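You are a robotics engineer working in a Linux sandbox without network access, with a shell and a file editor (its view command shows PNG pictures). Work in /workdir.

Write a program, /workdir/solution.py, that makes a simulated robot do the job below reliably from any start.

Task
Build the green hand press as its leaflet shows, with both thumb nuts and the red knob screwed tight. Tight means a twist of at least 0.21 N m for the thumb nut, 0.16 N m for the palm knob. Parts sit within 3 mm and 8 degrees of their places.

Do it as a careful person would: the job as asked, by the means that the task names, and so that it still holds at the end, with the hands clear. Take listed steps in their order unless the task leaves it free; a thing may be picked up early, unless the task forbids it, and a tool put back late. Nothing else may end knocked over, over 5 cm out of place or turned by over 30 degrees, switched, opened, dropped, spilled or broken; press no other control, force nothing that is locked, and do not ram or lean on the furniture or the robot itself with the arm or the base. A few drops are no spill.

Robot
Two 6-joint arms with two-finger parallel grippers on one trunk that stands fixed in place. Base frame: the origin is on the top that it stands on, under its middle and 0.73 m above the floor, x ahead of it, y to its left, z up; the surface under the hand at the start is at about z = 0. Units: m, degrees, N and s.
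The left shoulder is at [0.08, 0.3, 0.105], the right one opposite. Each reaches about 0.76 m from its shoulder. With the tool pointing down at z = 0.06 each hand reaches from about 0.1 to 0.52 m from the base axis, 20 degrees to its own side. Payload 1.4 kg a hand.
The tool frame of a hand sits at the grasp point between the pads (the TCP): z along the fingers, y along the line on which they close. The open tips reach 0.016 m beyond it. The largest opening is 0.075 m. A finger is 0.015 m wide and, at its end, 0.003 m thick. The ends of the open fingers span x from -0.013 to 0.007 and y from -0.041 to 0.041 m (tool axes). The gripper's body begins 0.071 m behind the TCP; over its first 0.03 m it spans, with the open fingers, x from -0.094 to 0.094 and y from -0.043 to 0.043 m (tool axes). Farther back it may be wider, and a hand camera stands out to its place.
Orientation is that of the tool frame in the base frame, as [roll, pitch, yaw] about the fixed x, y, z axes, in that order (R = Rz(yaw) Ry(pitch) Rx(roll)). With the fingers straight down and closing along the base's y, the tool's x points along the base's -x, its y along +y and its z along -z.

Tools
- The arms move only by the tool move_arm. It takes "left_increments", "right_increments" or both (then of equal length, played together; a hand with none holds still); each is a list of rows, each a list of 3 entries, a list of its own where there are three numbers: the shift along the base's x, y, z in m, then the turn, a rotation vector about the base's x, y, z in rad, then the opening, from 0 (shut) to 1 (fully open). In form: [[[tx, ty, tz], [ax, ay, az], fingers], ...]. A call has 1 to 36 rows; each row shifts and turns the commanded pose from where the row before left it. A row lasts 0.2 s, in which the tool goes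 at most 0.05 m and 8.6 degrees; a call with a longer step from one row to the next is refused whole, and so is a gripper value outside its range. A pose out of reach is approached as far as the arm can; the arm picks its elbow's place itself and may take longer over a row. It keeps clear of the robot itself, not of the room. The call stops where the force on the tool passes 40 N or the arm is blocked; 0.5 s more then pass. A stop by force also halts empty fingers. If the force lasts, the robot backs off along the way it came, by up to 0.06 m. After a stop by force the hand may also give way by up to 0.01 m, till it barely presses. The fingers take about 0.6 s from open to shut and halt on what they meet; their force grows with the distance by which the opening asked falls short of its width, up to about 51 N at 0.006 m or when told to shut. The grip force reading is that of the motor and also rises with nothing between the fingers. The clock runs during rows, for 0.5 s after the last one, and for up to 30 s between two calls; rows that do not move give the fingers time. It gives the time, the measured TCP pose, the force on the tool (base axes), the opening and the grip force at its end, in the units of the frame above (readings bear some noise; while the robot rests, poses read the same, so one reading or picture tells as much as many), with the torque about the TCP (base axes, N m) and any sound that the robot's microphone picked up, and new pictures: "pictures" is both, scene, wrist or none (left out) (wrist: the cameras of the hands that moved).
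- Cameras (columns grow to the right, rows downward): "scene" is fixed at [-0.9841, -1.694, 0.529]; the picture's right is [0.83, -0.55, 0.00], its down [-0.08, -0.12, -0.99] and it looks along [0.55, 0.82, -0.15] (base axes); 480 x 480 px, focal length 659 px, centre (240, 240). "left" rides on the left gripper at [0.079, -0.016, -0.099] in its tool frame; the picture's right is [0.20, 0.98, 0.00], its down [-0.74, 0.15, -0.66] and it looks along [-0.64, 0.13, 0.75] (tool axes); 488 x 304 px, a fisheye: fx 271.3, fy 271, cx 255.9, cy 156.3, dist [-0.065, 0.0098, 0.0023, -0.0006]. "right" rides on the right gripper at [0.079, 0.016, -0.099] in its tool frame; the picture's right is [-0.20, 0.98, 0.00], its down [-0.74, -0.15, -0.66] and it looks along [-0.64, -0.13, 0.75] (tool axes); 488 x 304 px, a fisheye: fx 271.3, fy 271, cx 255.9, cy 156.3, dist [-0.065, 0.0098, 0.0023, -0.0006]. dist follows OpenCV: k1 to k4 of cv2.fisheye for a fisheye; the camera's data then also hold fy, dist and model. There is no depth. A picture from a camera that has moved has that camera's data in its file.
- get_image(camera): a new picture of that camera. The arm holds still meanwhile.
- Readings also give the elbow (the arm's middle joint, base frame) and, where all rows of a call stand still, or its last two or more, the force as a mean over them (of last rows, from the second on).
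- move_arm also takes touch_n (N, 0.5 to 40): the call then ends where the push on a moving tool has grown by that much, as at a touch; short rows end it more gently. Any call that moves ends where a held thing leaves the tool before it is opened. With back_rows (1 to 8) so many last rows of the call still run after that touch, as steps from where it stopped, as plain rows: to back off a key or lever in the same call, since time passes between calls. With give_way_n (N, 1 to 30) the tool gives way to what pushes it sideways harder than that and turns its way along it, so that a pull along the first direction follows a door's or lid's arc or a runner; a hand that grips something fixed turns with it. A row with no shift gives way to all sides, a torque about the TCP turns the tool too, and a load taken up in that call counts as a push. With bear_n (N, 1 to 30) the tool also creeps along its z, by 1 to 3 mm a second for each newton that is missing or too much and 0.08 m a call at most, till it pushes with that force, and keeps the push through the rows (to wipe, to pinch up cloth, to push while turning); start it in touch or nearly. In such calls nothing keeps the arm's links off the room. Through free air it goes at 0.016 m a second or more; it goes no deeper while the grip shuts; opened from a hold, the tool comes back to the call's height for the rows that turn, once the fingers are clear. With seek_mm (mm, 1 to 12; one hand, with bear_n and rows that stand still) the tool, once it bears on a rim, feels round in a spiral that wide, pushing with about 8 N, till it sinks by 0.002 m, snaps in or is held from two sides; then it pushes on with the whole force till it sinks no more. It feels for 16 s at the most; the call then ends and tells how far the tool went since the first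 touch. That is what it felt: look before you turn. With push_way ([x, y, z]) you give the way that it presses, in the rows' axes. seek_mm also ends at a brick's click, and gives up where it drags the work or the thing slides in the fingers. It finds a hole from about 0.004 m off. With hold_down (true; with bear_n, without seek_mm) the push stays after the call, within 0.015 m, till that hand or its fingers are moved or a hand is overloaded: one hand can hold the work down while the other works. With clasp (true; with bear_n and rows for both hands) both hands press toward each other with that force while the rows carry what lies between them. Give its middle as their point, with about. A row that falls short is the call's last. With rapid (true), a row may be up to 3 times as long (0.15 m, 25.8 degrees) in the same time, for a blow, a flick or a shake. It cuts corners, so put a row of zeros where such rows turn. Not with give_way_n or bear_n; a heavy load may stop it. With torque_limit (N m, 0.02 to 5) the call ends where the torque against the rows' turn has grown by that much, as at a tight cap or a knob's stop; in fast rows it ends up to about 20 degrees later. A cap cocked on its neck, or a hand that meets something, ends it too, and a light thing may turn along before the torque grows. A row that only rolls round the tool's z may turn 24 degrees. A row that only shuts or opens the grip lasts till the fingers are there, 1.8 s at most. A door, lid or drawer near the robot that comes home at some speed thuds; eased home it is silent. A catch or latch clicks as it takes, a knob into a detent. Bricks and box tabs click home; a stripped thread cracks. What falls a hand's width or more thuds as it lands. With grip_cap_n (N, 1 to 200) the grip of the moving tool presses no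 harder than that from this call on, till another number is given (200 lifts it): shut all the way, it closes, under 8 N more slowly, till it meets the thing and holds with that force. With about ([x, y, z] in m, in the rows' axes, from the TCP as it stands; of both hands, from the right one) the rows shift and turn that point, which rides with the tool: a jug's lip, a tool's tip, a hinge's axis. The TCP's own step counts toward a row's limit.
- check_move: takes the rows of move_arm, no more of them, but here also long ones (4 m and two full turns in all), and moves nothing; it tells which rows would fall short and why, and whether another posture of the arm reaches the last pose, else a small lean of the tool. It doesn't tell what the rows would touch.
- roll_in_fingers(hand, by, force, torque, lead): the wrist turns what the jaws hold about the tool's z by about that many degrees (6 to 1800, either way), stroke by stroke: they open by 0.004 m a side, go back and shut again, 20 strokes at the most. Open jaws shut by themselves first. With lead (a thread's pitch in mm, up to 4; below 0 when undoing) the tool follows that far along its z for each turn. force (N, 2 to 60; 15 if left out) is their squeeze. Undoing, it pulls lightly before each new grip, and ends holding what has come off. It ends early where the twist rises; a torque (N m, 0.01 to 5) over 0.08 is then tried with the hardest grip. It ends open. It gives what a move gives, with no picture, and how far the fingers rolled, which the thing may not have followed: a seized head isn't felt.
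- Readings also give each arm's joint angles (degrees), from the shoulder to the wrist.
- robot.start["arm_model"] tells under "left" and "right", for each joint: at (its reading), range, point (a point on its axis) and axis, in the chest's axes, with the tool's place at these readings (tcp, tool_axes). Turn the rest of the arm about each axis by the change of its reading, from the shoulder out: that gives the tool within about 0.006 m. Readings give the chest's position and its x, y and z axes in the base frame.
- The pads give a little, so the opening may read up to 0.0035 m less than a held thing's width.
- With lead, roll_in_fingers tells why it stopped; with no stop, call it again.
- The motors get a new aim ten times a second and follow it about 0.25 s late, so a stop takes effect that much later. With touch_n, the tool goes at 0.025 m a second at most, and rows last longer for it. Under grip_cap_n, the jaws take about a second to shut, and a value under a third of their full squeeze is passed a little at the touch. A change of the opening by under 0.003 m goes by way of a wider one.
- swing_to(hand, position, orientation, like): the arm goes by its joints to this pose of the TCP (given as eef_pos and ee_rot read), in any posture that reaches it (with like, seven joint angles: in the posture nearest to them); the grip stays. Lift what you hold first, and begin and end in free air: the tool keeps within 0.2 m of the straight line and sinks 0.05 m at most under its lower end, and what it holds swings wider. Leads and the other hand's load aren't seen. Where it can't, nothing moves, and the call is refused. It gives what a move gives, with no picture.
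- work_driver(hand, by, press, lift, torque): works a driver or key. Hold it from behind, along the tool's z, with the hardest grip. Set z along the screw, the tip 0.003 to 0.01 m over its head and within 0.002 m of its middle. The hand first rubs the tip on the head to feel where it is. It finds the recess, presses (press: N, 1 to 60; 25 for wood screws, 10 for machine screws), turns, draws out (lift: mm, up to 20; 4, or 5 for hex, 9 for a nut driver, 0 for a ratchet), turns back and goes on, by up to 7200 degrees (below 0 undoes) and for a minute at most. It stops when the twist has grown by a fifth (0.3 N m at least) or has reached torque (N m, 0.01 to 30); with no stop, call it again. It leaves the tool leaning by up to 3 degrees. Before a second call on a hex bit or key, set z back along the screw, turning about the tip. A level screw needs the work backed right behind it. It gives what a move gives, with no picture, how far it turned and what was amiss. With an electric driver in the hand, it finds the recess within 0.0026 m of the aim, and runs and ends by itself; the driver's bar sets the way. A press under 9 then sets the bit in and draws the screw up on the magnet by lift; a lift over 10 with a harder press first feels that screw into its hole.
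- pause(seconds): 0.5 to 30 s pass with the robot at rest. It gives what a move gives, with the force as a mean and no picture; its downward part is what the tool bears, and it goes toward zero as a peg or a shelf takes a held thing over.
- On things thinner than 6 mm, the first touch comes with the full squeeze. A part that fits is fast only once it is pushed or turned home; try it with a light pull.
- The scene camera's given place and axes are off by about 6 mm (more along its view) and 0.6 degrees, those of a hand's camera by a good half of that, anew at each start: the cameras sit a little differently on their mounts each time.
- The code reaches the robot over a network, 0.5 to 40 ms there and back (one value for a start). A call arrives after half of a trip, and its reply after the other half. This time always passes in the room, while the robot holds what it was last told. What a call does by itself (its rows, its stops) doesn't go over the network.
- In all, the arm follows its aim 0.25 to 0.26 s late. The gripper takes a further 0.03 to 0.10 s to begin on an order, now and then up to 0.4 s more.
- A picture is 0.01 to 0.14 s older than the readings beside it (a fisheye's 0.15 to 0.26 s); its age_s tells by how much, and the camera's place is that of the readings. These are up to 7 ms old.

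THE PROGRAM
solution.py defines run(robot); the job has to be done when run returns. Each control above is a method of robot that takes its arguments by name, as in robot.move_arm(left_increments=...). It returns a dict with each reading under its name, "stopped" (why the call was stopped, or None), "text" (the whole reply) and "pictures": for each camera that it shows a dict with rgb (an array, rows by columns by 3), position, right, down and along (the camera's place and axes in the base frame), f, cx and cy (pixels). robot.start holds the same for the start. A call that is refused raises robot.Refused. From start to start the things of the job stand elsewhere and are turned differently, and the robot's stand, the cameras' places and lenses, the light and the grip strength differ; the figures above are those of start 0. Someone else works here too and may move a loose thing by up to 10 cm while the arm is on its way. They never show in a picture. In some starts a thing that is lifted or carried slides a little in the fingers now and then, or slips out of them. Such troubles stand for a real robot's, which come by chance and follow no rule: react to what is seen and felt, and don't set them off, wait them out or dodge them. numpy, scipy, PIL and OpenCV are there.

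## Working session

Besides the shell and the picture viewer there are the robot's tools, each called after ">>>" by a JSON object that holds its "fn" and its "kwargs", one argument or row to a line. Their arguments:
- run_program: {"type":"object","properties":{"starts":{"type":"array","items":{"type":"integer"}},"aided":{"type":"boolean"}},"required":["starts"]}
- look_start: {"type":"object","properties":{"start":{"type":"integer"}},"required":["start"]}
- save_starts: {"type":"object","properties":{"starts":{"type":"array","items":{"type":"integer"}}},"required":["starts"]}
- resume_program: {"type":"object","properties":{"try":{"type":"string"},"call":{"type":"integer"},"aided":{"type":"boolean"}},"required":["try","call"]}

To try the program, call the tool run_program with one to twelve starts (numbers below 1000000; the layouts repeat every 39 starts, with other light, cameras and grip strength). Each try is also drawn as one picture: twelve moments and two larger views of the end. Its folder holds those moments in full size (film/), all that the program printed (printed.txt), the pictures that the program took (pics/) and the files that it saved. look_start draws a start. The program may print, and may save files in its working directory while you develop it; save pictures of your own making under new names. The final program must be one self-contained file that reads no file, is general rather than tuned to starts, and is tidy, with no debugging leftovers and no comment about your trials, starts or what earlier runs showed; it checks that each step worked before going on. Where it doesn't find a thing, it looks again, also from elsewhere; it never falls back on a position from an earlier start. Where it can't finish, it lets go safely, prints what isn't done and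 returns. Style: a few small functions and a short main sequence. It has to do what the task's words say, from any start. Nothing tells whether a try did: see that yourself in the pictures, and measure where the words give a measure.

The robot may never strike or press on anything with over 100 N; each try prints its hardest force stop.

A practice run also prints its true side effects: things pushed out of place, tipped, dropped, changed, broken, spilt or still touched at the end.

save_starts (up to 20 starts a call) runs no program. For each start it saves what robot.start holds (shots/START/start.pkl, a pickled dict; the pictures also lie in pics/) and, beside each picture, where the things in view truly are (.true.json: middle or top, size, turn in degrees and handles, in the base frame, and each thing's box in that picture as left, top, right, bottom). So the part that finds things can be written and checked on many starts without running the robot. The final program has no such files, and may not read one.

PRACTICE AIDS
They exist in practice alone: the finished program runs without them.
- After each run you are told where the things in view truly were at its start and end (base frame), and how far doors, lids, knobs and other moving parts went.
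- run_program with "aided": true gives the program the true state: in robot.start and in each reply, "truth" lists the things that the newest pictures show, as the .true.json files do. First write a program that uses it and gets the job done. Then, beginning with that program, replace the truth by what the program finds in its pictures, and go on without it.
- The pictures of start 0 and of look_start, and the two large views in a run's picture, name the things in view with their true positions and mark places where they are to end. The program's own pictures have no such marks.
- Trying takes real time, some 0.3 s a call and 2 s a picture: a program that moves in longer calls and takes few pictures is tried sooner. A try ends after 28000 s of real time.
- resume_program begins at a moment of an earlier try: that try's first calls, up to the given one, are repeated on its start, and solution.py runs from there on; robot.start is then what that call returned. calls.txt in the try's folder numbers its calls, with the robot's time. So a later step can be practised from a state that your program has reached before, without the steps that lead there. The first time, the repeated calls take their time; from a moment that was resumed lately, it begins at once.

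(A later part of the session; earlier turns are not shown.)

```bash
cd /workdir; cat src/40_parts.py src/45_room.py src/60_plan.py
```

```text
# ---------------------------------------------------------------- the kit

TINTS = dict(green=(-1, 1, 0), yellow=(0, 1, -1), blue=(-1, 0, 1), red=(1, -1, 0), black=(-1, 0, .5), steel=(0, 0, 0))


@dataclass(eq=False)
class Kind:
    """A sort of part, in one way of lying. Its origin is the middle of its underside, and its length runs along x."""
    name: str
    colour: str
    level: float            # the height at which its outline shows from above
    width: float            # across the fingers
    pinch: float            # the height at which the fingertips hold it
    solids: list
    symmetry: int = 2       # in how many turns about the upright axis it is the same
    shifts: tuple = (0,)    # where along x it may be held
    righted: 'Part' = None  # if it has tumbled: what it is once the wrist has turned it back, in its own axes

    def __post_init__(self):
        self.solids[0].tint, self.round = TINTS[self.colour], self.symmetry == ROUND
        self.points = np.concatenate([np.linspace(s.starts, s.ends, 1 if len(s.corners) > 16 else 9).reshape(-1, 3)[::3]
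                                      for s in self.solids if not s.rim])
        self.hover = self.points[:, 2].max() - self.pinch + 38      # how far over its grip the hand stops to look


@dataclass(eq=False)
class Part:
    kind: Kind
    pose: np.ndarray

    @property
    def body(self):
        return self.kind.solids, self.pose


def rims(z, *holes):
    return [rod(x, 0, [(z, r)]) for x, r in holes]


def tipped(kind, middle, symmetry, back, shift=0, tilt=90):
    """The kind as it lies with its top tipped toward x, about the point at the height middle.

    The wrist has to turn it back by so many degrees; its weight does the rest.
    """
    def axes(degrees):
        return turn([0, degrees * DEG, 0]) @ turn([0, 0, 90 * DEG * (kind is RAM)])
    height = -min(((s.corners - [0, 0, middle]) @ axes(tilt)[2]).min() for s in kind.solids)
    lying, righted = (frame(axes(degrees), [0, 0, height]) @ at(z=-middle) for degrees in (tilt, back))
    return Kind(kind.name, kind.colour, height, kind.width, height - 1, [s.moved(lying) for s in kind.solids],
                symmetry, (shift,), Part(kind, righted))


BASE = Kind('base', 'green', 17, 0, 0,
            [box(79.6, 39.5, [(0, 1.7), (1.7, 0), (16.7, 0), (18.4, 1.7)])]
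            + [rod(x, y, [(18.4, 5.3), (20.85, 5.3)], (1, -1, 0), 6) for x in (-68, 68) for y in (-30.1, 30.1)]
            + [rod(x, 0, [(18.4, 3), (23, 3), (29, 1.8)]) for x in (-25, 25)]
            + [rod(x, 0, [(18.4, 7), (94.6, 7), (96, 5.6)]) for x in (-55, 55)]
            + [rod(x, 0, [(96, 3.85), (119.6, 3.85), (121, 2.45)]) for x in (-55, 55)])
DIE = Kind('die', 'yellow', 14, 36, 10.5, [box(33.7, 17.7, [(0.2, 0), (15.8, 0)])] + rims(16, (-25, 3.4), (25, 3.4)),
           shifts=(-16, -8, 0, 8, 16))
SPRING = Kind('spring', 'blue', 25, 19, 35, [rod(0, 0, [(0.8, 9.15), (49.2, 9.15)])], ROUND)
SPRING.solids[0].sharp[:] = False       # only its outline is fitted
RAM = Kind('ram', 'steel', 24, 12, 34,
           [box(69.75, 15.75, [(10.2, 0), (23.8, 0)]), box(24, 14, [(0, 0), (10, 0)]), rod(0, 0, [(24, 6), (76.5, 6), (77.5, 5)]),
            rod(0, 0, [(77.5, 3.87), (88, 3.87), (89, 2.9)])] + rims(24, (-55, 7.35), (55, 7.35)))
COLLAR = Kind('collar', 'yellow', 10, 24, 8, [rod(0, 0, [(0.2, 11.8), (11.8, 11.8)])] + rims(12, (0, 7.6)), ROUND)
BRIDGE = Kind('bridge', 'green', 11, 28, 8, [box(69.75, 13.75, [(0.2, 0), (11.8, 0)])] + rims(12, (-55, 4.5), (0, 6.75), (55, 4.5)),
              shifts=(-20, 0, 20))
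BORE = rod(0, 0, [(0, 4.3)]).moved(frame(turn([np.pi, 0, 0])))      # the mouth of a thread, facing down
NUT = Kind('thumb nut', 'black', 10, 28, 8.5,
           [rod(0, 0, [(3, 13.45), (13.8, 13.45)]), rod(0, 0, [(0, 10), (3, 10)]), BORE] + rims(14, (0, 4.3)), ROUND)
KNOB = Kind('knob', 'red', 20, 39, 9,
            [rod(0, 0, [(12, 19.25), (24, 19.25), (27, 16), (29, 8)]), rod(0, 0, [(0, 12), (12, 12)]), BORE], ROUND)
KNOB_ON_SIDE, NUT_ON_SIDE = tipped(KNOB, 18, 1, 70), tipped(NUT, 8.5, 1, 60, 1)
ON_SIDE = [tipped(RAM, 17, 1, 72, 23), KNOB_ON_SIDE, tipped(COLLAR, 6, 2, 55, 2), NUT_ON_SIDE, tipped(SPRING, 25, 2, 83, 16)]
TUMBLED = ON_SIDE + [tipped(KNOB, 18, 1, 50, tilt=57), tipped(KNOB_ON_SIDE, 19.25, ROUND, 82), tipped(NUT_ON_SIDE, 13.45, ROUND, 80)]


@dataclass(eq=False)
class Step:
    kind: Kind
    x: float            # its place along the base
    z: float            # the height of its underside when it is home
    gates: tuple        # the heights of its underside at which it can catch on a pin's end or shoulder
    twist: float = 0    # N m, for a part that is screwed on


LEAFLET = [Step(DIE, 0, 18.4, (29,)),
           Step(SPRING, -55, 18.4, (121, 96)), Step(SPRING, 55, 18.4, (121, 96)),
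           Step(RAM, 0, 58, (111, 86)),
           Step(COLLAR, -55, 82, (121, 96)), Step(COLLAR, 55, 82, (121, 96)),
           Step(BRIDGE, 0, 96, (147, 135.5, 121)),
           Step(NUT, -55, 108, (121,), 0.21), Step(NUT, 55, 108, (121,), 0.21),
           Step(KNOB, 0, 136, (147,), 0.16)]


# ---------------------------------------------------------------- finding things on the table

TABLE = np.array([(-20, -320), (740, 900)])     # the corners of the region that is searched
CELL = 2.5


def grid(corners, z, cell=CELL):
    x, y = np.meshgrid(*(np.arange(a, b, cell) for a, b in np.transpose(corners)), indexing='ij')
    return np.stack([x, y, z + 0 * x], -1)


def from_above(views, points, *colours):
    """For each colour, the share of the views that show it at each point; and how well the point is seen."""
    counts = 0
    for view in views:
        masks, pixels = view.colours, np.float32(view.pixels(points))
        layers = np.float32(np.stack([masks[c] & masks['usable'] for c in ('usable',) + colours], -1))
        sharpness = (300 / norm(points - view.pose[:3, 3], axis=-1, keepdims=True)) ** 3
        counts = counts + cv2.remap(layers, pixels, None, cv2.INTER_LINEAR) * sharpness
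    return *np.moveaxis(counts[..., 1:] / (counts[..., :1] + 1e-6), -1, 0), counts[..., 0]


def stencils(kind, pose, eye):
    """The cells that the part's body covers as seen from the eye, and a band round them."""
    def cells(solid):
        rays = apply(pose, solid.corners) - eye
        return (eye + rays * (kind.level - eye[2]) / rays[:, 2:])[:, 1::-1] / CELL

    def draw(solid, value):
        cv2.fillConvexPoly(body, cv2.convexHull(np.int32((cells(solid) + size) * 16)), value, shift=4)
    size = int(abs(cells(kind.solids[0])).max()) + 6
    body = np.zeros((2 * size + 1, 2 * size + 1), np.uint8)
    draw(kind.solids[0], 1)
    away = cv2.distanceTransform(1 - body, cv2.DIST_L2, 5) * CELL
    core, band = cv2.distanceTransform(body, cv2.DIST_L2, 5) > 1, (away > 3) & (away < 11)
    for solid in kind.solids:
        if solid.rim and solid.normals[-1, 2] > 0.9:
            draw(solid, 0)
    core = core & (body > 0)
    return np.float32(core / core.sum()), np.float32(band / band.sum())


def candidates(kind, views, corners, least, others=(), backdrop=0):
    """Places clear of the others where something has the kind's colour and outline: (score, pose), best first.

    Bare table round it counts in full, any other backdrop as given.
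    """
    points = grid(corners, kind.level)
    own, bare, seen = from_above(views, points, kind.colour, 'table')
    if kind is SPRING and len(views) > 1:      # it stands tall, so its colour must show at its foot and its top too
        own = np.min([own] + [from_above(views, grid(corners, z), kind.colour)[0] for z in (8, 42)], axis=0)
    evidence = np.float32([2 * own - 1, np.maximum(bare, backdrop) - own]) * (seen > 0.02)
    eye = views[0].pose[:3, 3] - [*np.mean(corners, 0), 0] if len(views) == 1 else np.array([0, 0, 1e6])

    def score(yaw):
        inside, outside = (cv2.filter2D(e, -1, stencil, borderType=cv2.BORDER_CONSTANT).clip(0)
                           for e, stencil in zip(evidence, stencils(kind, at(yaw=yaw), eye)))
        return np.sqrt(inside * outside)
    yaws = [0] if kind.round else np.arange(0, 180, 5) * DEG
    scores = np.array([score(yaw) for yaw in yaws])
    best, found = scores.max(0), []
    while best.max() > least:
        i, j = np.unravel_index(best.argmax(), best.shape)
        found.append((best[i, j], at(*points[i, j, :2], 0, yaws[scores[:, i, j].argmax()])))
        best[distance([(kind.solids[:1], found[-1][1])], points) < 15] = 0
    core = kind.points * [0.5, 0.5, 0] + [0, 0, 11]
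    return [(score, pose) for score, pose in found
            if distance(others, apply(pose, core)).min() > 1 and distance([STAND], pose[:3, 3] + [0, 0, 11]) > -3]


def table_hue(view):
    """The logarithms of red over green and green over blue, for the table that fills the top of the view."""
    hues = -np.diff(np.log(view.image[:120] + 4)).reshape(-1, 2)
    return np.median(hues[(hues > 0.12).all(1)], axis=0)


# ---------------------------------------------------------------- calibration

def calibrate(arm, finger_fits, base_fits, first, doubt):
    """Sets the arm's joint offsets and its camera's mount so that the fits agree.

    Returns the base's pose, which was first taken to be as given, to within doubt.
    """
    def scales(fits, jitter):
        spreads = [inv(f.firmness + 1e-3 * np.eye(6)) + np.diag(np.square(jitter)) for f in fits]
        return inv(np.linalg.cholesky(spreads)), inv([f.M for f in fits])

    hand_scales, hands = scales(finger_fits, [.2, .2, .2, .003, .003, .003])
    base_scales, bases = scales(base_fits, [.8, .8, .8, .004, .004, .004])
    postures = np.array([f.view.q for f in base_fits])
    spread = np.r_[np.array([.5, .4, .4, 3, 3, 3]) * DEG, [2] * 3, [3.5] * 3, [0.5 * DEG] * 3, doubt, doubt, doubt / 200]

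    def unpack(x):
        offsets, shift, mount, (dx, dy, yaw) = np.split(x * spread, [6, 9, 15])
        base = at(*first[:2, 3] + [dx, dy], 0, np.arctan2(first[1, 0], first[0, 0]) + yaw)
        return arm.as_read.corrected(offsets, shift), arm.given_mount @ twist(mount), base

    def misses(x):
        chain, mount, base = unpack(x)
        return np.r_[x, (hand_scales @ untwist(hands @ inv(mount))[..., None]).ravel(),
                     (base_scales @ untwist(bases @ inv(chain.tool(postures) @ mount) @ base)[..., None]).ravel()]

    x = least_squares(misses, 0 * spread, loss='soft_l1').x
    arm.chain, arm.mount, base = unpack(least_squares(misses, x, loss='cauchy', f_scale=2).x)
    return base


# ---------------------------------------------------------------- the space round the robot

class Room:
    """The parts that have been found, and what else stands on the table."""
    CELL = 5

    def __init__(self):
        self.arms, self.built, self.loose = [], [], []
        self.dropped = set()    # the names of parts that may have tumbled
        self.floor = 120    # the hands stay over this height till the parts are known
        self.cells = grid(TABLE, 0, self.CELL)
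        x, y = self.cells[..., 0], self.cells[..., 1]
        self.bare = np.zeros(x.shape, bool)
        self.keep_off((x < 440) & (y > -100) & (y < 430))

    def keep_off(self, free):
        """Takes whatever is not free table for an obstacle: the side wall, leaning leaflets, or things that stand about."""
        x, y = self.cells[..., 0], self.cells[..., 1]
        self.wall = np.quantile(np.where(free, y, 0).max(1)[(x[:, 0] > 100) & (x[:, 0] < 420)], 0.7) + self.CELL / 2
        _, patches = cv2.connectedComponents(np.uint8(free | (x < 150) | (y > self.wall - 15)), connectivity=4)
        self.free = free = cv2.morphologyEx(np.uint8(patches == patches[0, 0]), cv2.MORPH_CLOSE, np.ones((5, 5))) > 0
        depth = x - np.maximum.accumulate(np.where(free, x, 0), axis=0)
        table_behind = np.logical_or.accumulate(free[::-1], axis=0)[::-1]
        heights = np.where(free, -1, np.where(table_behind, 70, np.minimum(20 + 1.4 * depth, 280)))
        self.field = np.float32(distance_transform_edt(np.arange(0, 380, self.CELL) > heights[..., None]) * self.CELL)

    def chart(self, views):
        for view in views:
            table = cv2.morphologyEx(np.uint8(view.colours['bare']), cv2.MORPH_OPEN, np.ones((5, 5), np.uint8))
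            self.bare |= (cv2.remap(table, np.float32(view.pixels(self.cells)), None, cv2.INTER_NEAREST) > 0) & (
                norm(self.cells - view.pose[:3, 3], axis=-1) < 600)
        for part in self.built[:1] + self.loose:
            self.bare |= distance([part.body], self.cells + [0, 0, part.kind.level]) < 14
        self.keep_off(self.bare)

    def bodies(self, without=None):
        return [part.body for part in self.built + self.loose if part is not without]

    def press(self):
        """The parts of the press that sit exactly, as solids in the base's axes; and those with play, as bodies."""
        into_base, with_play = inv(self.built[0].pose), [p for p in self.built if p.kind in (SPRING, COLLAR)]
        return ([s.moved(into_base @ p.pose) for p in self.built if p not in with_play for s in p.kind.solids],
                [p.body for p in with_play])

    def behind_press(self, points, eyes):
        """Whether the press, taken as one block once the ram is on it, stands between each eye and each point."""
        if len(self.built) < 5:
            return np.False_
        block = box(72, 18, [(0, 0), (110, 0)]).moved(self.built[0].pose)
        return block.hides(points, eyes, 0) & (distance([([block], at())], points) > 15)

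    def distance(self, points, arm, without=None):
        """How far each point is from anything but the table, this arm and the given part."""
        bodies = self.bodies(without) + [(other.outline(), np.eye(4)) for other in self.arms if other is not arm]
        index = np.moveaxis(points - self.cells[0, 0], -1, 0) / self.CELL
        return np.min([distance(bodies, points), self.wall - points[..., 1],
                       map_coordinates(self.field, index, order=1, mode='nearest') - self.CELL], axis=0)


# ---------------------------------------------------------------- choosing how to hold things

def holds(kind):
    """Poses of the tool on a part, in the part's axes, and how much each is disliked."""
    yaws = np.arange(0, 180, 15) if kind is RAM else [0, 180] if kind.righted else [0]
    poses, dislike = [], []
    for yaw, pitch, shift in product(yaws, np.arange(-35, 56, 5), kind.shifts):
        axes = pointing(yaw * DEG, pitch * DEG)
        lowest = (([(7.3, 0, 16), (-5.4, 0, 16), (-29.5, 0, -11.5)] - PINCH) @ axes[2]).min()
        pinch = shift, 0, max(kind.pinch, 24 * (kind is RAM) + 1.8 - lowest)
        poses.append(frame(axes, pinch - axes @ PINCH))
        dislike.append(0.1 * abs(pitch) + 0.1 * max(-pitch, 0) + 0.15 * abs(shift))
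    return np.array(poses), np.array(dislike)


def turned(pose, symmetry):
    """The poses that differ from this one by a turn about its upright axis that doesn't matter."""
    return np.array([pose @ at(yaw=yaw * DEG) for yaw in range(0, 360, 360 // symmetry)])


def rate(arm, kind, poses, grips, rise, without=None):
    """The room to spare for each grip on a part at each pose and on the way up from there; and the postures up there."""
    goals = poses @ grips[:, None]
    q, lean, miss = arm.solve(goals)
    within = (lean < 3 * DEG) & (miss < 1)
    spare = np.full(within.shape, -50.)
    spare[within] = 12 - 3 * lean[within] / DEG - 0.3 * (abs(q[within, 5]) / DEG - 95).clip(0)
    for height in np.linspace(0, rise, 4) if within.any() else ():
        q[within], lean, miss = arm.solve(at(z=height) @ goals[within], q[within])
        room = arm.clearance(q[within], kind.width + 2 * SPARE, without)
        spare[within] = np.min([spare[within], room, 12 - lean / DEG - 3 * miss], axis=0)
    return spare, q


def rise_of(step):
    """How far above its home a part is first held."""
    return max(step.gates[0], 111) + 12 - step.z


def seat_of(step, base):
    return base @ at(step.x, 0, step.z)


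def rate_seat(arm, step, grips):
    seats = turned(seat_of(step, arm.room.built[0].pose) @ at(z=4), step.kind.symmetry)
    return rate(arm, step.kind, seats, grips, rise_of(step) - 4)


def free_spot(arm, part):
    """The place that is farthest from other things, within easy reach of this arm and of the one that builds."""
    points = arm.room.cells[::3, ::3] + [0, 0, 12]
    strain = np.max([abs(norm((points - a.chain.points[0])[..., :2], axis=-1) - 330) for a in (arm, arm.room.arms[0])], 0)
    room = arm.room.distance(points, arm, part) - 0.1 * strain - (strain - 90).clip(0) - 1e3 * (points[..., 0] < 170)
    return at(*points[np.unravel_index(room.argmax(), room.shape)][:2])


def choose_grip(arm, part, step=None):
    """The best grip on the part: its merit, the grip, the posture above it, and whether it also serves for the step.

    For a part that has tumbled, a grip serves if the wrist can right the part in it.
    In a tight place the hand may lean sideways; the part then tips a little as the fingers shut.
    Postures that have been tried for this step count against a grip.
    The part's pose is turned, in a way that doesn't matter, to suit the grip.
    """
    kind, (grips, dislike) = part.kind, holds(part.kind)
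    poses, spots, direct = turned(part.pose, kind.symmetry), turned(free_spot(arm, part), ROUND), False
    leans = np.repeat([0] if kind.name == RAM.name else [0, -10, 10], len(poses))
    tips = frame(turn(np.outer(leans, [DEG, 0, 0])), np.outer(abs(leans), [0, 0, 0.15]) + [0, 0, kind.pinch]) @ at(z=-kind.pinch)
    poses = np.resize(poses, tips.shape)
    here, postures = rate(arm, kind, poses @ tips, grips, kind.hover, part)
    if step:
        if kind.righted:
            there = rate(arm, kind, spots @ inv(kind.righted.pose), grips, kind.righted.kind.hover, part)[0].max(1)
        else:
            there = rate_seat(arm, step, grips)[0].max(1) - 4 * kind.round * (dislike - 2).clip(0)
        direct = np.minimum(here - 0.3 * abs(leans), there[:, None]).max() > min(there.max() - 1.5, 3)
    if not direct:
        there = rate(arm, kind, spots, grips, kind.hover, part)[0].max(1)
    merit = np.minimum(here, there[:, None]) + 0.1 * (here + there[:, None]) - 0.7 * dislike[:, None] - 0.3 * abs(leans)
    merit -= sum(3 * np.exp(-(abs(postures - q).max(-1) / (15 * DEG)) ** 2) for q in arm.tried)
    i, j = np.unravel_index((merit - 0.5 * abs(postures[..., 5])).argmax(), merit.shape)
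    part.pose = poses[j]
    return min(here[i, j], there[i]), tips[j] @ grips[i], postures[i, j], direct
```

```bash
cd /workdir; cat src/50_arm.py src/30_view.py
```

```text
# ---------------------------------------------------------------- moving an arm

TUCKED = np.array([0, -30, 105, 70, 0, 0]) * DEG     # high over the table
SPARE_TRAVEL = np.array([3, 3, 20, 0.4, 5, 2]) * DEG  # kept from the joints' limits
SLACK = np.array([.13, .25, .25, .35, .45, .55]) * DEG   # how far friction lets each joint stand from its aim
SHAKE = SLACK * np.linspace(1.4, 0.35, 8)[:, None] * (2 * [(1, -1, 1, 1, 1, 1), (1, 1, -1, -1, 1, 1),
                                                           (-1, 1, -1, -1, -1, -1), (-1, -1, 1, 1, -1, -1)])
PINCH = np.array([-1, 0, 10.])                       # between the fingertips, in tool axes
SPARE = 6                                            # how far each open finger stands from a part


def joint_line(a, b):
    return np.linspace(a, b, int(abs(b - a).max() / (1.5 * DEG)) + 2)


class Arm:
    """One arm. Postures are joint angles as read; poses are true ones, once the arm is calibrated."""

    def __init__(self, robot, side, room):
        self.robot, self.side, self.room = robot, side, room
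        self.chain = self.as_read = Chain(robot.start, side)
        self.limits = self.chain.low + SPARE_TRAVEL, self.chain.high - SPARE_TRAVEL
        self.aim = self.note(robot.start)      # where the tool, as read, would rest if nothing held it back
        self.mount = self.given_mount = inv(self.aim) @ camera_pose(robot.start['pictures'][side])
        self.opening, self.load, self.tried = 75., None, []
        self.view = View(self, robot.start['pictures'][side])
        self.table_hue = table_hue(self.view)
        room.arms.append(self)

    @property
    def tool(self):
        return self.chain.tool(self.q)

    def posture_for(self, pose):
        return self.as_read.solve(pose, self.q, self.chain.low - 0.1, self.chain.high + 0.1)[0]

    def note(self, reply):
        """Takes in a reply; returns the tool's pose as read."""
        axes = Rotation.from_euler('xyz', reply[self.side + '_ee_rot'], degrees=True).as_matrix()
        pose = frame(axes, np.multiply(reply[self.side + '_eef_pos'], 1000))
        self.q = self.chain.posture(reply[self.side + '_joint angles'])
        self.q = self.posture_for(pose)         # the pose is read more finely than the joints
        self.gap, self.torque = reply[self.side + '_finger_gap'] * 1000, reply[self.side + '_wrist_torque']
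        return pose

    def look(self):
        self.note(self.robot.pause(seconds=0.5))
        self.view = View(self, self.robot.get_image(camera=self.side)['pictures'][self.side])
        return self.view

    def solve(self, goal, q=None, tip=PINCH):
        q = self.chain.guess(goal) if q is None else np.broadcast_to(q, goal.shape[:-2] + (6,))
        return self.chain.solve(goal, q, *self.limits, tip)

    def outline(self):
        """Boxes round the hand and the limbs, for the other arm to keep clear of."""
        points, axes, tool = self.chain.links(self.q)
        hand = hand_balls(self.gap, self.side)
        limbs, radii = arm_balls(points, axes)
        groups = (apply(tool, hand[:, :3]), hand[:, 3:]), (limbs[:4], radii[:4, None]), (limbs[4:], radii[4:, None])
        return [slab(*np.c_[(c - r).min(0), (c + r).max(0)].ravel()) for c, r in groups]

    def clearance(self, q, gap=None, without=None, floor=None):
        """The least room round the arm in posture q. Without a floor, the load is left out and the fingers may touch down."""
        points, axes, tool = self.chain.links(q)
        hand = hand_balls(self.opening if gap is None else gap, self.side)
        if self.load and floor is not None:
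            load = apply(self.load.pose, self.load.kind.points)
            hand = np.r_[hand, np.c_[load, np.ones(len(load))]]
        centres, (limbs, radii) = apply(tool, hand[:, :3]), arm_balls(points, axes)
        room = self.room.distance(np.concatenate([centres, limbs], -2), self, without) - np.r_[hand[:, 3], radii]
        low = centres[..., 2] - hand[:, 3] - (-15 * (hand[:, 2] > -30) if floor is None else floor)
        wrist = distance([STAND], limbs[..., 4:, :]) - radii[4:]
        return np.min([gaps.min(-1) for gaps in (room, low, wrist, self.own_room(q, hand))], axis=0)

    def own_room(self, q, hand):
        """How far the hand's balls are from the upper arm and the stand; the robot judges that by its readings."""
        points, _, tool = self.as_read.links(q)
        centres = apply(tool, hand[:, :3])
        offset, upper = centres - points[..., 1:2, :], points[..., 2:3, :] - points[..., 1:2, :]
        share = (offset * upper).sum(-1, keepdims=True).clip(0) / (upper * upper).sum(-1, keepdims=True)
        beside = norm(offset - share * upper, axis=-1) - np.where(hand[:, 0] > 10, 52, 66)
        return np.minimum(beside, distance([STAND], centres)) - hand[:, 3]

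    def row(self, a, b, share=1):
        return [((b - a)[:3, 3] * share / 1000).tolist(), (turn_of(b @ inv(a)) * share).tolist(), self.opening / 75]

    def allows(self, path):
        """Whether the robot would let the arm go through these postures."""
        aims = [self.aim, *self.as_read.tool(np.array(path))]
        reply = self.robot.check_move(**{self.side + '_increments': list(map(self.row, aims, aims[1:]))})
        return 'fall short' not in reply['text']

    def follow(self, path, stride=35, **options):
        """Moves along a path of postures; returns why it stopped early, or None."""
        poses = self.chain.tool(path)
        steps = np.maximum(norm(np.diff(poses[:, :3, 3], axis=0), axis=1),
                           340 * norm(turn_of(poses[1:] @ inv(poses[:-1])), axis=1))
        way = np.r_[0, np.cumsum(steps + 1e-6)]
        marks = np.r_[np.linspace(0, way[-1], int(way[-1] / stride) + 2)[1:], way[-1]]
        path = np.transpose([np.interp(marks, way, joint) for joint in path.T])
        for i in range(0, len(path), 33):
            stop = self.send(self.as_read.tool(path[i:i + 33]), **options)
            if stop:
                return stop

    def send(self, aims, **options):
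        rows, longest = [], 3 if options.get('rapid') else 1
        for aim in aims:
            shift, spin, _ = self.row(self.aim, aim)
            count = int(max(norm(shift) / 0.048, norm(spin) / (8.4 * DEG)) / longest) + 1
            rows += [self.row(self.aim, aim, 1 / count)] * count
            self.aim = aim
        reply = self.robot.move_arm(**{self.side + '_increments': rows}, pictures='none', **options)
        reached = self.note(reply)
        stop = reply['stopped'] or next((key for key in reply if 'out of reach' in key), None)
        if stop:
            self.aim = reached
        if self.load and self.gap < self.load.kind.width - 5:
            kind, self.load = self.load.kind, None
            self.room.dropped.add(kind.name)
            self.open_for(kind)
            raise Trouble(f'the {kind.name} slipped out of the fingers')
        return stop

    def straight(self, goal, tip=PINCH, **options):
        """Moves the tool along a line."""
        here, t = self.tool, np.linspace(0, 1, 25)[:, None]
        axes = turn(t * turn_of(goal @ inv(here))) @ here[:3, :3]
        tips = (1 - t) * apply(here, tip[None]) + t * apply(goal, tip[None])
        return self.follow(self.solve(frame(axes, tips - axes @ tip), self.q, tip)[0], **options)

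    def grip(self, opening, **options):
        self.opening = opening
        self.send([self.aim] * 2, **options)

    def open_for(self, kind):
        self.grip(kind.width + 2 * SPARE)

    def settle(self, goal, tip=PINCH, within=0.7):
        """Shakes the joints loose just over the goal and comes down on it, till their give is made up for."""
        path = self.solve(np.array([at(z=z) @ goal for z in [5] * 9 + [3, 1.5, 0, 0]]), self.q, tip)[0]
        wanted = apply(self.chain.tool(path[-1]), tip[None])
        path[:8] += SHAKE
        stop = norm((goal - self.tool)[:3, 3]) > 8 and self.straight(at(z=5) @ goal, tip, stride=8)
        for _ in range(4):
            stop = stop or self.send(self.as_read.tool(path.clip(self.chain.low, self.chain.high)))
            off = (apply(self.tool, tip[None]) - wanted)[0] * [1, 1, 0.4]
            if stop or norm(off) < within:
                return stop
            self.aim = self.as_read.tool(self.q + (path[-1] - self.q) * (0.1 if norm(off) > 2 else 0.4))

    def route(self, goal, widening):
        """Postures that lead to the goal through free air. The room asked for widens away from tight ends."""
        ends = np.array([self.q, goal])
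        tight = self.clearance(ends, floor=self.room.floor) - 1.5

        def free(a, b):
            path = joint_line(a, b)
            need = (tight + widening * abs(path[:, None] - ends).max(-1) / DEG).min(1).clip(max=18)
            return (self.clearance(path, floor=self.room.floor) > need).all()

        def exits(q):
            tucked = TUCKED + [q[0], 0, 0, 0, 0, q[5]]
            ways = [q + u * (tucked - q + DICE.normal(0, 15 * DEG, 6) * (k % 2))
                    for k, u in enumerate(np.linspace(0.05, 1, 24))]
            return [q] + [w for w in np.clip(ways, *self.limits) if free(q, w)]

        if free(*ends):
            return ends
        routes = [(self.q, a, b, goal) for a, b in product(exits(self.q), exits(goal))]
        routes.sort(key=lambda r: norm(np.diff(r, axis=0) * [1, 1, 1, .6, .5, .3], axis=1).sum())
        return next((r for r in routes[::max(1, len(routes) // 80)] if free(r[1], r[2])), None)

    def climb(self, q):
        """Postures that lead straight up from q, as far as there is room, till the hand is over all loose things."""
        tool = self.chain.tool(q)
        lowest = apply(tool @ self.load.pose, self.load.kind.points)[:, 2].min() if self.load else tool[2, 3] - 16
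        path = self.solve(np.array([at(z=z) @ tool for z in np.arange(0, max(105 - lowest, 1), 10)]), q)[0]
        room = self.clearance(path, floor=0)
        return path[:1 + np.cumprod(room[1:] > min(room[0], 10) - 1.5).sum()]

    def pass_along(self, path):
        stop = abs(path[-1] - path[0]).max() > 1e-6 and self.follow(path)
        if stop:
            raise Trouble(f'the arm was stopped on its way: {stop}')

    def travel(self, goal):
        self.pass_along(self.climb(self.q))
        route = next((r for r in (self.route(goal, w) for w in (0.7, 0.2, 0)) if r is not None), None)
        if route is None:
            raise Trouble('there is no free way for the arm')
        for a, b in zip(route, route[1:]):
            self.pass_along(joint_line(a, b))


# ---------------------------------------------------------------- pictures and model fitting

FINGER = [(-42, -55, 2.4, 18.8), (-11.5, -29.5, 0.6, 7.2), (16, -5.4, -0.3, 2.3)]   # z, back edge, inner and outer face


def fingers(gap, sections=FINGER):
    def ring(side, z, back, inner, outer):
        y0, y1 = sorted((side * (gap / 2 + inner), side * (gap / 2 + outer)))
        return [(7.3, y1, z), (back, y1, z), (back, y0, z), (7.3, y0, z)]
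    return [Solid([ring(side, *c) for c in sections], (-.4, -.4, -.4)) for side in (1, -1)]


def palm(gap):
    return fingers(gap, [(-66, -75, 2.8, 25), FINGER[0]]) + [slab(-94, 9, -50, 50, -90, -57)]


class Lens:
    def __init__(self, picture):
        self.focal, self.centre = np.array([picture['f'], picture['fy']]), np.array([picture['cx'], picture['cy']])
        self.bend, self.size = np.array(picture['dist'], float), np.array(picture['rgb'].shape[1::-1])

    def project(self, points):
        r = np.hypot(points[..., 0], points[..., 1])
        t = np.minimum(np.arctan2(r, points[..., 2]), 1.5)
        scale = t * np.polyval(np.r_[self.bend[::-1], 1], t * t) / np.maximum(r, 1e-9)
        return self.centre + self.focal * scale[..., None] * points[..., :2]

    def shows(self, pixels, border=4):
        return ((pixels > border) & (pixels < self.size - 1 - border)).all(-1)


def camera_pose(picture):
    axes = Rotation.from_matrix(np.transpose([picture['right'], picture['down'], picture['along']]))
    return frame(axes.as_matrix(), np.multiply(picture['position'], 1000))


class View:
    """One picture of a hand camera, with the joint readings that go with it."""

    def __init__(self, arm, picture):
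        self.arm, self.lens, self.rgb, self.gap = arm, Lens(picture), picture['rgb'], arm.gap
        self.image = cv2.GaussianBlur(self.rgb.astype(np.float32), (0, 0), 0.6)
        self.q = arm.posture_for(camera_pose(picture) @ inv(arm.given_mount))
        self.fitted = [part.body for part in arm.room.built[1:]]

    @property
    def tool(self):
        return self.arm.chain.tool(self.q)

    @property
    def pose(self):
        return self.tool @ self.arm.mount

    @property
    def hand(self):
        return fingers(self.gap, FINGER[::2]) + palm(self.gap), self.tool

    def pixels(self, points):
        return self.lens.project(apply(inv(self.pose), points))

    def mask(self, bodies):
        """The pixels that the bodies cover."""
        mask = np.zeros(self.rgb.shape[:2], np.uint8)
        for solids, pose in bodies:
            for s in solids:
                along = np.linspace(s.starts, s.ends, 5).reshape(-1, 3)
                cv2.fillConvexPoly(mask, cv2.convexHull(np.int32(self.pixels(apply(pose, along)))), 1)
        return mask

    @cached_property
    def colours(self):
        """A mask for each colour, told by how its hue differs from the table's; and one of usable pixels."""
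        logs = np.log(cv2.GaussianBlur(self.image, (0, 0), 0.7) + 4)
        red, warm = np.moveaxis(-np.diff(logs) - self.arm.table_hue, -1, 0)
        yellow = warm - 1.35 * red
        usable = cv2.dilate(self.mask([self.hand] + self.fitted) | (self.image.max(2) < 3), np.ones((9, 9), np.uint8)) == 0
        wood = np.float32((yellow > -0.14) & (yellow < 0.07) & (abs(warm) < 0.15) & usable)
        light = logs[..., 1] - (cv2.blur(logs[..., 1] * wood, (61, 61)) + 1e-3 * np.median(logs[..., 1])) / (
            cv2.blur(wood, (61, 61)) + 1e-3)
        grey = (abs(yellow) < 0.2) & (warm > -0.48)
        coils = cv2.morphologyEx(np.uint8((warm < -0.38) & (yellow < 0.2)), cv2.MORPH_CLOSE, np.ones((5, 5), np.uint8)) > 0
        glare = (self.image[..., 1] > 238) & (light > 0.4)      # brass may shine white
        table = (wood > 0) & ~coils & (light > -0.6) & (light < 0.4)
        return dict(usable=usable, table=table, bare=table & (red > -0.045), blue=coils,
                    yellow=(abs(red) < 0.26) & (yellow > np.where(light > 0.5, 0.12, 0.35)) | glare,
                    green=(red < -0.3) & (yellow > 0.3), red=(red > 0.35) & (warm < 0.12),
                    steel=grey & (warm < -0.15) & (light > -0.1), black=grey & (warm < -0.15 - 0.2 * light) & (light < 0.3))

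    @cached_property
    def plain(self):
        """The image with the springs filled in, so that only their outlines are left."""
        wide, narrow = (cv2.getStructuringElement(cv2.MORPH_ELLIPSE, (size, size)) for size in (17, 5))
        inside = cv2.erode(cv2.morphologyEx(np.uint8(self.colours['blue']), cv2.MORPH_CLOSE, wide), narrow)
        blue = np.float32(self.colours['blue'])[..., None]
        paint = cv2.blur(self.image * blue, (19, 19)) / (cv2.blur(blue, (19, 19))[..., None] + 1e-6)
        share = cv2.GaussianBlur(np.float32(inside), (0, 0), 0.8)[..., None]
        return self.image + share * (paint - self.image)


def visible_edges(lens, solids, M, covers):
    """Points on the edges that a camera sees of solids at M (camera axes), about one to three pixels."""
    eye, found = inv(M)[:3, 3], []
    for s in solids:
        facing = [((eye - s.starts) * n).sum(1) > 0 for n in s.beside]
        rim = facing[0] != facing[1]
        k = np.nonzero(rim | (facing[0] & s.sharp))[0]
        length = norm(lens.project(apply(M, s.starts[k])) - lens.project(apply(M, s.ends[k])), axis=1) / 3
        count = np.maximum(length, 1).astype(int)
        k, n = np.repeat(k, count), np.repeat(count, count)
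        share = (np.arange(len(k)) - np.repeat(np.cumsum(count) - count, count) + 0.5) / n
        way = s.ends[k] - s.starts[k]
        found.append((s.starts[k] + way * share[:, None], unit(way), s.beside[0][k] + s.beside[1][k],
                      rim[k, None] * np.array(s.tint), np.minimum(np.repeat(length, count) / n, 1)))
    edges = [np.concatenate(column) for column in zip(*found)]
    seen = lens.shows(lens.project(apply(M, edges[0])))
    for others, N, margin in [(solids, M, -0.15)] + covers:
        points, eye = apply(inv(N) @ M, edges[0]), inv(N)[:3, 3]
        for s in others:
            seen &= ~s.hides(points, eye, margin)
    return [column[seen] for column in edges]


def match_edges(view, edges, M, reach):
    """Finds each edge point in the picture, within reach pixels: its pixel, its normal and a weight."""
    points, ways, outward, tints, weights = edges
    here, ahead, outside = (view.lens.project(apply(M, points + d)) for d in (0, 0.1 * ways, 0.1 * outward))
    along = unit(ahead - here)
    across = np.c_[-along[:, 1], along[:, 0]]
    across *= np.where(((outside - here) * across).sum(1) < 0, -1, 1)[:, None]
    steps = np.arange(-reach - 1.5, reach + 1.51, 0.5)
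    lines = here[:, None] + across[:, None] * steps[:, None]
    profile = sum(cv2.remap(view.plain, np.float32(lines + a * along[:, None]), None, cv2.INTER_CUBIC,
                            borderMode=cv2.BORDER_REPLICATE) for a in (-1, 0, 1)) / 3
    slope, steps = norm(profile[:, 2:] - profile[:, :-2], axis=2), steps[2:-2]
    before, middle, after = slope[:, :-2], slope[:, 1:-1], slope[:, 2:]
    hue = (np.log(np.maximum(profile, 0) + 8) * tints[:, None]).sum(2)
    leaves_hue = np.clip((hue[:, :-4] - hue[:, 4:]) / 0.1, 0.15, 1)
    score = ((middle >= before) & (middle >= after)) * leaves_hue * np.sqrt(middle) * np.exp(-0.85 * (steps / reach) ** 2)
    best = np.arange(len(points)), score.argmax(1)
    before, middle, after = before[best], middle[best], after[best]
    shift = steps[best[1]] + 0.25 * (before - after) / np.minimum(before - 2 * middle + after, -1e-6)
    return here + across * shift[:, None], across, (score[best] > 0) * np.clip((middle - 2) / 10, 0, 1) * weights


@dataclass
class Fit:
    view: View
    M: np.ndarray           # the body in camera axes
    firmness: np.ndarray    # how firmly the edges fix each of the six ways it can move
    quality: float          # the share of its visible edges that lie on edges of the picture
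    size: float             # how many edge points were visible

    @property
    def pose(self):
        return self.view.pose @ self.M


def fit(view, solids, pose, spread, covers=(), tries=3):
    """Lays the solids' edges on the picture, starting from a pose known to within spread (own axes)."""
    camera = inv(view.pose)
    covers = [(others, camera @ N, 1.5) for others, N in covers]
    expected, prior, rng = camera @ pose, np.diag(1 / np.square(spread)), np.random.default_rng(0)

    def settle(M, reaches):
        for reach in reaches:
            edges = visible_edges(view.lens, solids, M, covers)
            if len(edges[0]) < 10:
                return Fit(view, expected, np.zeros((6, 6)), 0, 0)
            points, (targets, across, weights) = edges[0], match_edges(view, edges, M, reach)
            for _ in range(4):
                here = view.lens.project(apply(M, points))
                miss = ((here - targets) * across).sum(1)
                g = ((view.lens.project(apply(M, points + 0.01 * np.eye(3)[:, None])) - here) * across).sum(2).T / 0.01
                J, w = np.c_[g, np.cross(points, g)], weights / (1 + (5 * miss / reach) ** 2) ** 1.5
                H = J.T @ (J * w[:, None])
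                M = M @ twist(-np.linalg.solve(H + prior, J.T @ (w * miss) + prior @ untwist(inv(expected) @ M)))
        return Fit(view, M, H, (weights * (abs(miss) < 0.7)).sum() / edges[4].sum(), edges[4].sum())

    best = settle(expected, (8, 6, 4, 3, 2, 2))
    for k in range(tries):
        jolt = rng.normal(size=6) * np.minimum(spread, [2, 2, 2, .015, .015, .015])
        other = settle(best.M @ twist(jolt), (5, 3, 2, 2)) if k else settle(expected, (3, 2, 2, 2))
        best = max(best, other, key=lambda f: f.quality)
    return best


def fit_fingers(view):
    def attempt(pose, tries=0):
        return fit(view, fingers(view.gap), pose, [4, 4, 4, .01, .01, .01], [(palm(view.gap), pose)], tries)
    starts = [view.tool @ at(*shift) for shift in product((-3.5, 3.5), repeat=3)]
    return attempt(max(map(attempt, starts), key=lambda f: f.quality).pose, tries=4)
```

```bash
cd /workdir; cat dev/log.py; cat sm.py; cat ed.py
```

```text
# ---- dev logging
import pickle,io,base64,time,traceback
LOG=[];FITS=[];LAST=[];EV=[];_print=print
np.set_printoptions(precision=2,suppress=True,linewidth=200)
def sh(M): return np.r_[M[:3,3],Rotation.from_matrix(M[:3,:3]).as_euler('xyz',degrees=True)]
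def say(*a): _print(f'[{len(LOG)-1}]',*a,file=TXT)
TXT=open('dev.txt','w',buffering=1)
class Rec:
    def __init__(s,robot): s.r=robot;s.start=robot.start;s.Refused=robot.Refused;s.tag='';LOG.append(dict(tag='start',call='start',k={},o=robot.start))
    def __getattr__(s,name):
        def f(**k):
            o=getattr(s.r,name)(**k);LOG.append(dict(tag=s.tag,call=name,k=k,o=o))
            if o.get('stopped'): say('   stopped:',name,o['stopped'][:150])
            snd=[l for l in o.get('text','').split('\n') if 'sound' in l or 'hear' in l]
            if snd: say('   ',snd)
            return o
        return f
KINDS=[BASE,DIE,SPRING,RAM,COLLAR,BRIDGE,NUT,KNOB]+TUMBLED
def kn(k): return k.name+(f'~{TUMBLED.index(k)}' if k.righted else '')
_fit=fit
def fit(view,solids,pose,spread,covers=(),tries=3):
    f=_fit(view,solids,pose,spread,covers,tries);k=[k for k in KINDS if k.solids is solids] or [BASE]*(len(solids)>8)
    if k:
        say('  fit',k[0].name,f'q{f.quality:.2f} n{f.size:.0f}','moved',sh(inv(pose)@f.pose));LAST.append((k[0].name,f.quality,f.size,f.pose,f.view.pose,np.array(spread)))
        e=visible_edges(view.lens,solids,f.M,[(o,inv(view.pose)@N,1.5) for o,N in covers])
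        FITS.append((max(i for i,l in enumerate(LOG) if l['call'] in('get_image','start')),k[0].name,f.quality,view.lens.project(apply(f.M,e[0]))))
    return f
def traced(name,show=lambda r,*a:''):
    g=globals()[name]
    def f(*a,**k):
        if name in('pick','put_down','let_go','take_stock','pass_over','retire','inspect'): say(name,*[x.kind.name for x in a if hasattr(x,'kind')],last('clock'))
        r=g(*a,**k);t=show(r,*a)
        if t: say(' ->',name,t)
        return r
    globals()[name]=f
def pitch_of(g): return round(np.arctan2(-g[2,0],-g[2,2])/DEG)
def checkpoint(room,name):
    st=dict(built=[(p.kind.name,p.pose) for p in room.built],loose=[(kn(p.kind),p.pose) for p in room.loose],bare=np.packbits(room.bare),floor=room.floor,
      arms=[dict(side=a.side,chain=a.chain.__dict__,as_read=a.as_read.__dict__,load=a.load and (a.load.kind.name,a.load.pose),**{k:getattr(a,k) for k in('q','limits','aim','mount','given_mount','opening','table_hue','gap')}) for a in room.arms])
    pickle.dump(st,open(f'state_{name}_{len(LOG)-1+CALL0}.pkl','wb'))
def restore(robot,st):
    K={kn(k):k for k in KINDS};K['fallen']=TUMBLED[4];room=Room();room.floor=st['floor']
    room.built,room.loose=[[Part(K[n],p) for n,p in st[k]] for k in('built','loose')]
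    room.bare=np.unpackbits(st['bare'])[:room.bare.size].reshape(room.bare.shape)>0;room.chart([])
    for d in st['arms']:
        a=Arm.__new__(Arm);a.__dict__.update(d);a.chain,a.as_read=Chain.__new__(Chain),Chain.__new__(Chain);a.chain.__dict__.update(d['chain']);a.as_read.__dict__.update(d['as_read']);a.robot,a.room,a.tried=robot,room,[]
        for c in(a.chain,a.as_read): c.__dict__.setdefault('give',0)
        if (a.chain.home==a.as_read.home).all(): a.chain=a.as_read
        if robot: a.note(robot.start)
        a.load=d['load'] and Part(K[d['load'][0]],d['load'][1]);room.arms.append(a)
    room.arms[0].look()
    return room
def save():
    pickle.dump(LOG,open('log.pkl','wb'));pickle.dump(EV,open('ev.pkl','wb'));pickle.dump(FITS,open('fits.pkl','wb'))

def print(*a,**k): say('PRINT',*a);_print(f'[{len(LOG)-1}]',*[str(x)[:110] for x in a],**k)
NAMES={'die':'brass die','ram':'press ram','bridge':'press bridge','spring':'return spring','collar':'stop collar','thumb nut':'thumb nut','knob':'palm knob'}
def true_near(kind,pose):
    t=next((l['o']['truth'] for l in LOG[::-1] if l['o'].get('truth') is not None),[]);t=t['things'] if isinstance(t,dict) else t
    t=[(np.array(x['centre'])*1000,x['yaw'],x['tilt']) for x in t if x['name']==NAMES[kind.name]]
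    return min(t,key=lambda x:norm(x[0]-pose[:3,3])) if t else None
def last(k): return next(l['o'][k] for l in LOG[::-1] if k in l['o'])
def event(tag,arm,step,home,**k):
    pose=arm.tool@arm.load.pose;t=true_near(step.kind,pose)
    EV.append(dict(tag=tag,i=len(LOG)-1,step=LEAFLET.index(step),home=home,pose=pose,tool=arm.tool,true=t,force=arm.force,fits=LAST[-3:],clock=last('clock'),**k))
    return f"{sh(inv(home)@pose)+[0,0,step.z,0,0,0]} F {arm.force} true {t} t{last('clock')}"
traced('choose_grip',lambda r,arm,part,step=0:f'{kn(part.kind)} {part.pose[:2,3]} merit {r[0]:.1f} pitch {pitch_of(r[1])} at {r[1][:3,3]} q {r[2]/DEG} direct {r[3]}')
traced('calibrate',lambda r,arm,ff,bf,*a:f'{(arm.as_read.home-arm.chain.home)/DEG} {sh(r)}\n{np.array([sh(inv(r)@f.pose) for f in bf])}' if len(bf)>5 else '')
traced('find_parts',lambda r,arm,*a:f'wall {arm.room.wall} '+' '.join(f'{kn(p.kind)}{p.pose[:2,3]}' for p in arm.room.loose))
traced('locate',lambda r,view,part:f'{kn(part.kind)} {sh(part.pose)} true {true_near(part.kind,part.pose)}')
traced('identify',lambda r,views,part,up:f'{kn(part.kind)} {sh(part.pose)} true {true_near(part.kind,part.pose)} { {kn(k):round(max(q for q,j,p in r if j is k)) for _,k,_ in r} } {[unit(v.pose[:3,3]-part.pose[:3,3]).round(1) for v in views]}')
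traced('sight',lambda r,arm,step:event('sight',arm,step,r)+f' in hand {sh(arm.load.pose)} gap {arm.gap:.1f}')
traced('lower',lambda r,arm,step,home,h:f'to {h:.0f} '+event('lower',arm,step,home,h=h,short=r))
traced('next_aside',lambda r,m:f'{len(m)} {r}')
traced('pass_gate',lambda r,arm,step,home,gate:f'{step.kind.name} {gate}')
def mtraced(c,name,show):
    g=getattr(c,name)
    def f(s,*a,**k):
        r=g(s,*a,**k);t=show(r,s,*a)
        if t: say(' ->',name,t)
        return r
    setattr(c,name,f)
def where(s):
    p=inv(s.axis)@s.arm.tool@inv(s.grip);return np.r_[p[:3,3],(70-np.arctan2(p[1,0],p[0,0])/DEG)%360-70]
mtraced(Screwing,'swivel',lambda r,s,d:d and f"to {d}: {where(s)} F {s.arm.force} T {s.arm.torque} g {s.arm.gap:.1f}/{last('left_finger_force')} t{last('clock')}")
mtraced(Screwing,'take_hold',lambda r,s,d:f"{d}: {where(s)} F {s.arm.force} T {s.arm.torque} g {s.arm.gap:.1f}/{last('left_finger_force')}")
mtraced(Arm,'allows',lambda r,s,p:not r and f'NO {LOG[-1]["o"]["text"][:120]}')
_note=Arm.note
def note(s,o): s.force=np.array(o[s.side+'_force']);return _note(s,o)
Arm.note=note
traced('on_press',lambda r,view,step,play:f"{step.kind.name} {r is not None and r[:3,3]} true {true_near(step.kind,seat_of(step,view.arm.room.built[0].pose))} t{last('clock')}")
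traced('longest_stroke',lambda r,*a:f'pitch {pitch_of(r[0])} {r[1]/DEG} {r[2]}')
for n in('pick','put_down','let_go','lookout','take_stock','pass_over','retire','inspect'): traced(n)
_settle=Arm.settle
def settle(s,goal,tip=PINCH,*a,**k):
    n=len(LOG);r=_settle(s,goal,tip,*a,**k);say('    settle',len(LOG)-n,'left',(apply(s.tool,tip[None])-apply(goal,tip[None]))[0],turn_of(s.tool@inv(goal))/DEG,'F',s.force)
    return r
Arm.settle=settle
# sm.py run... : summary per step (pecks per gate, torque reached, troubles)
import sys,re,glob
for r in sys.argv[1:]:
  for d in sorted(glob.glob(f'runs/{r}*')):
    out=[];n=0;T=None;last=None
    for l in open(d+'/dev.txt'):
        if 'next_aside' in l: n+=1
        elif '-> pass_gate' in l: k=l.split('pass_gate')[1].split();out.append(f'{k[-2][-4:]}{float(k[-1]):.0f}:{n}');n=0
        elif '-> swivel' in l:
            m=re.search(r'to (\d+):.* T \[([^\]]*)\]',l);T=(m.group(1),m.group(2).replace(',',' ').split()[-1])
        elif '-> on_press' in l and T: out.append(f'T{T[1]}@{T[0]}');T=None
        elif 'PRINT' in l: out.append('\n   '+l.strip().replace('PRINT ','')[:70]+(f' (n={n})' if n else '')+'\n  ');n=0
    print(d[5:],' '.join(out))
def sub(f,a,b):
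    s=open(f).read();assert s.count(a)==1,(f,a,s.count(a));open(f,'w').write(s.replace(a,b))
def block(f,a,b,new):
    s=open(f).read();i=s.index(a);j=s.index(b,i) if b else len(s);open(f,'w').write(s[:i]+new+s[j:])
```

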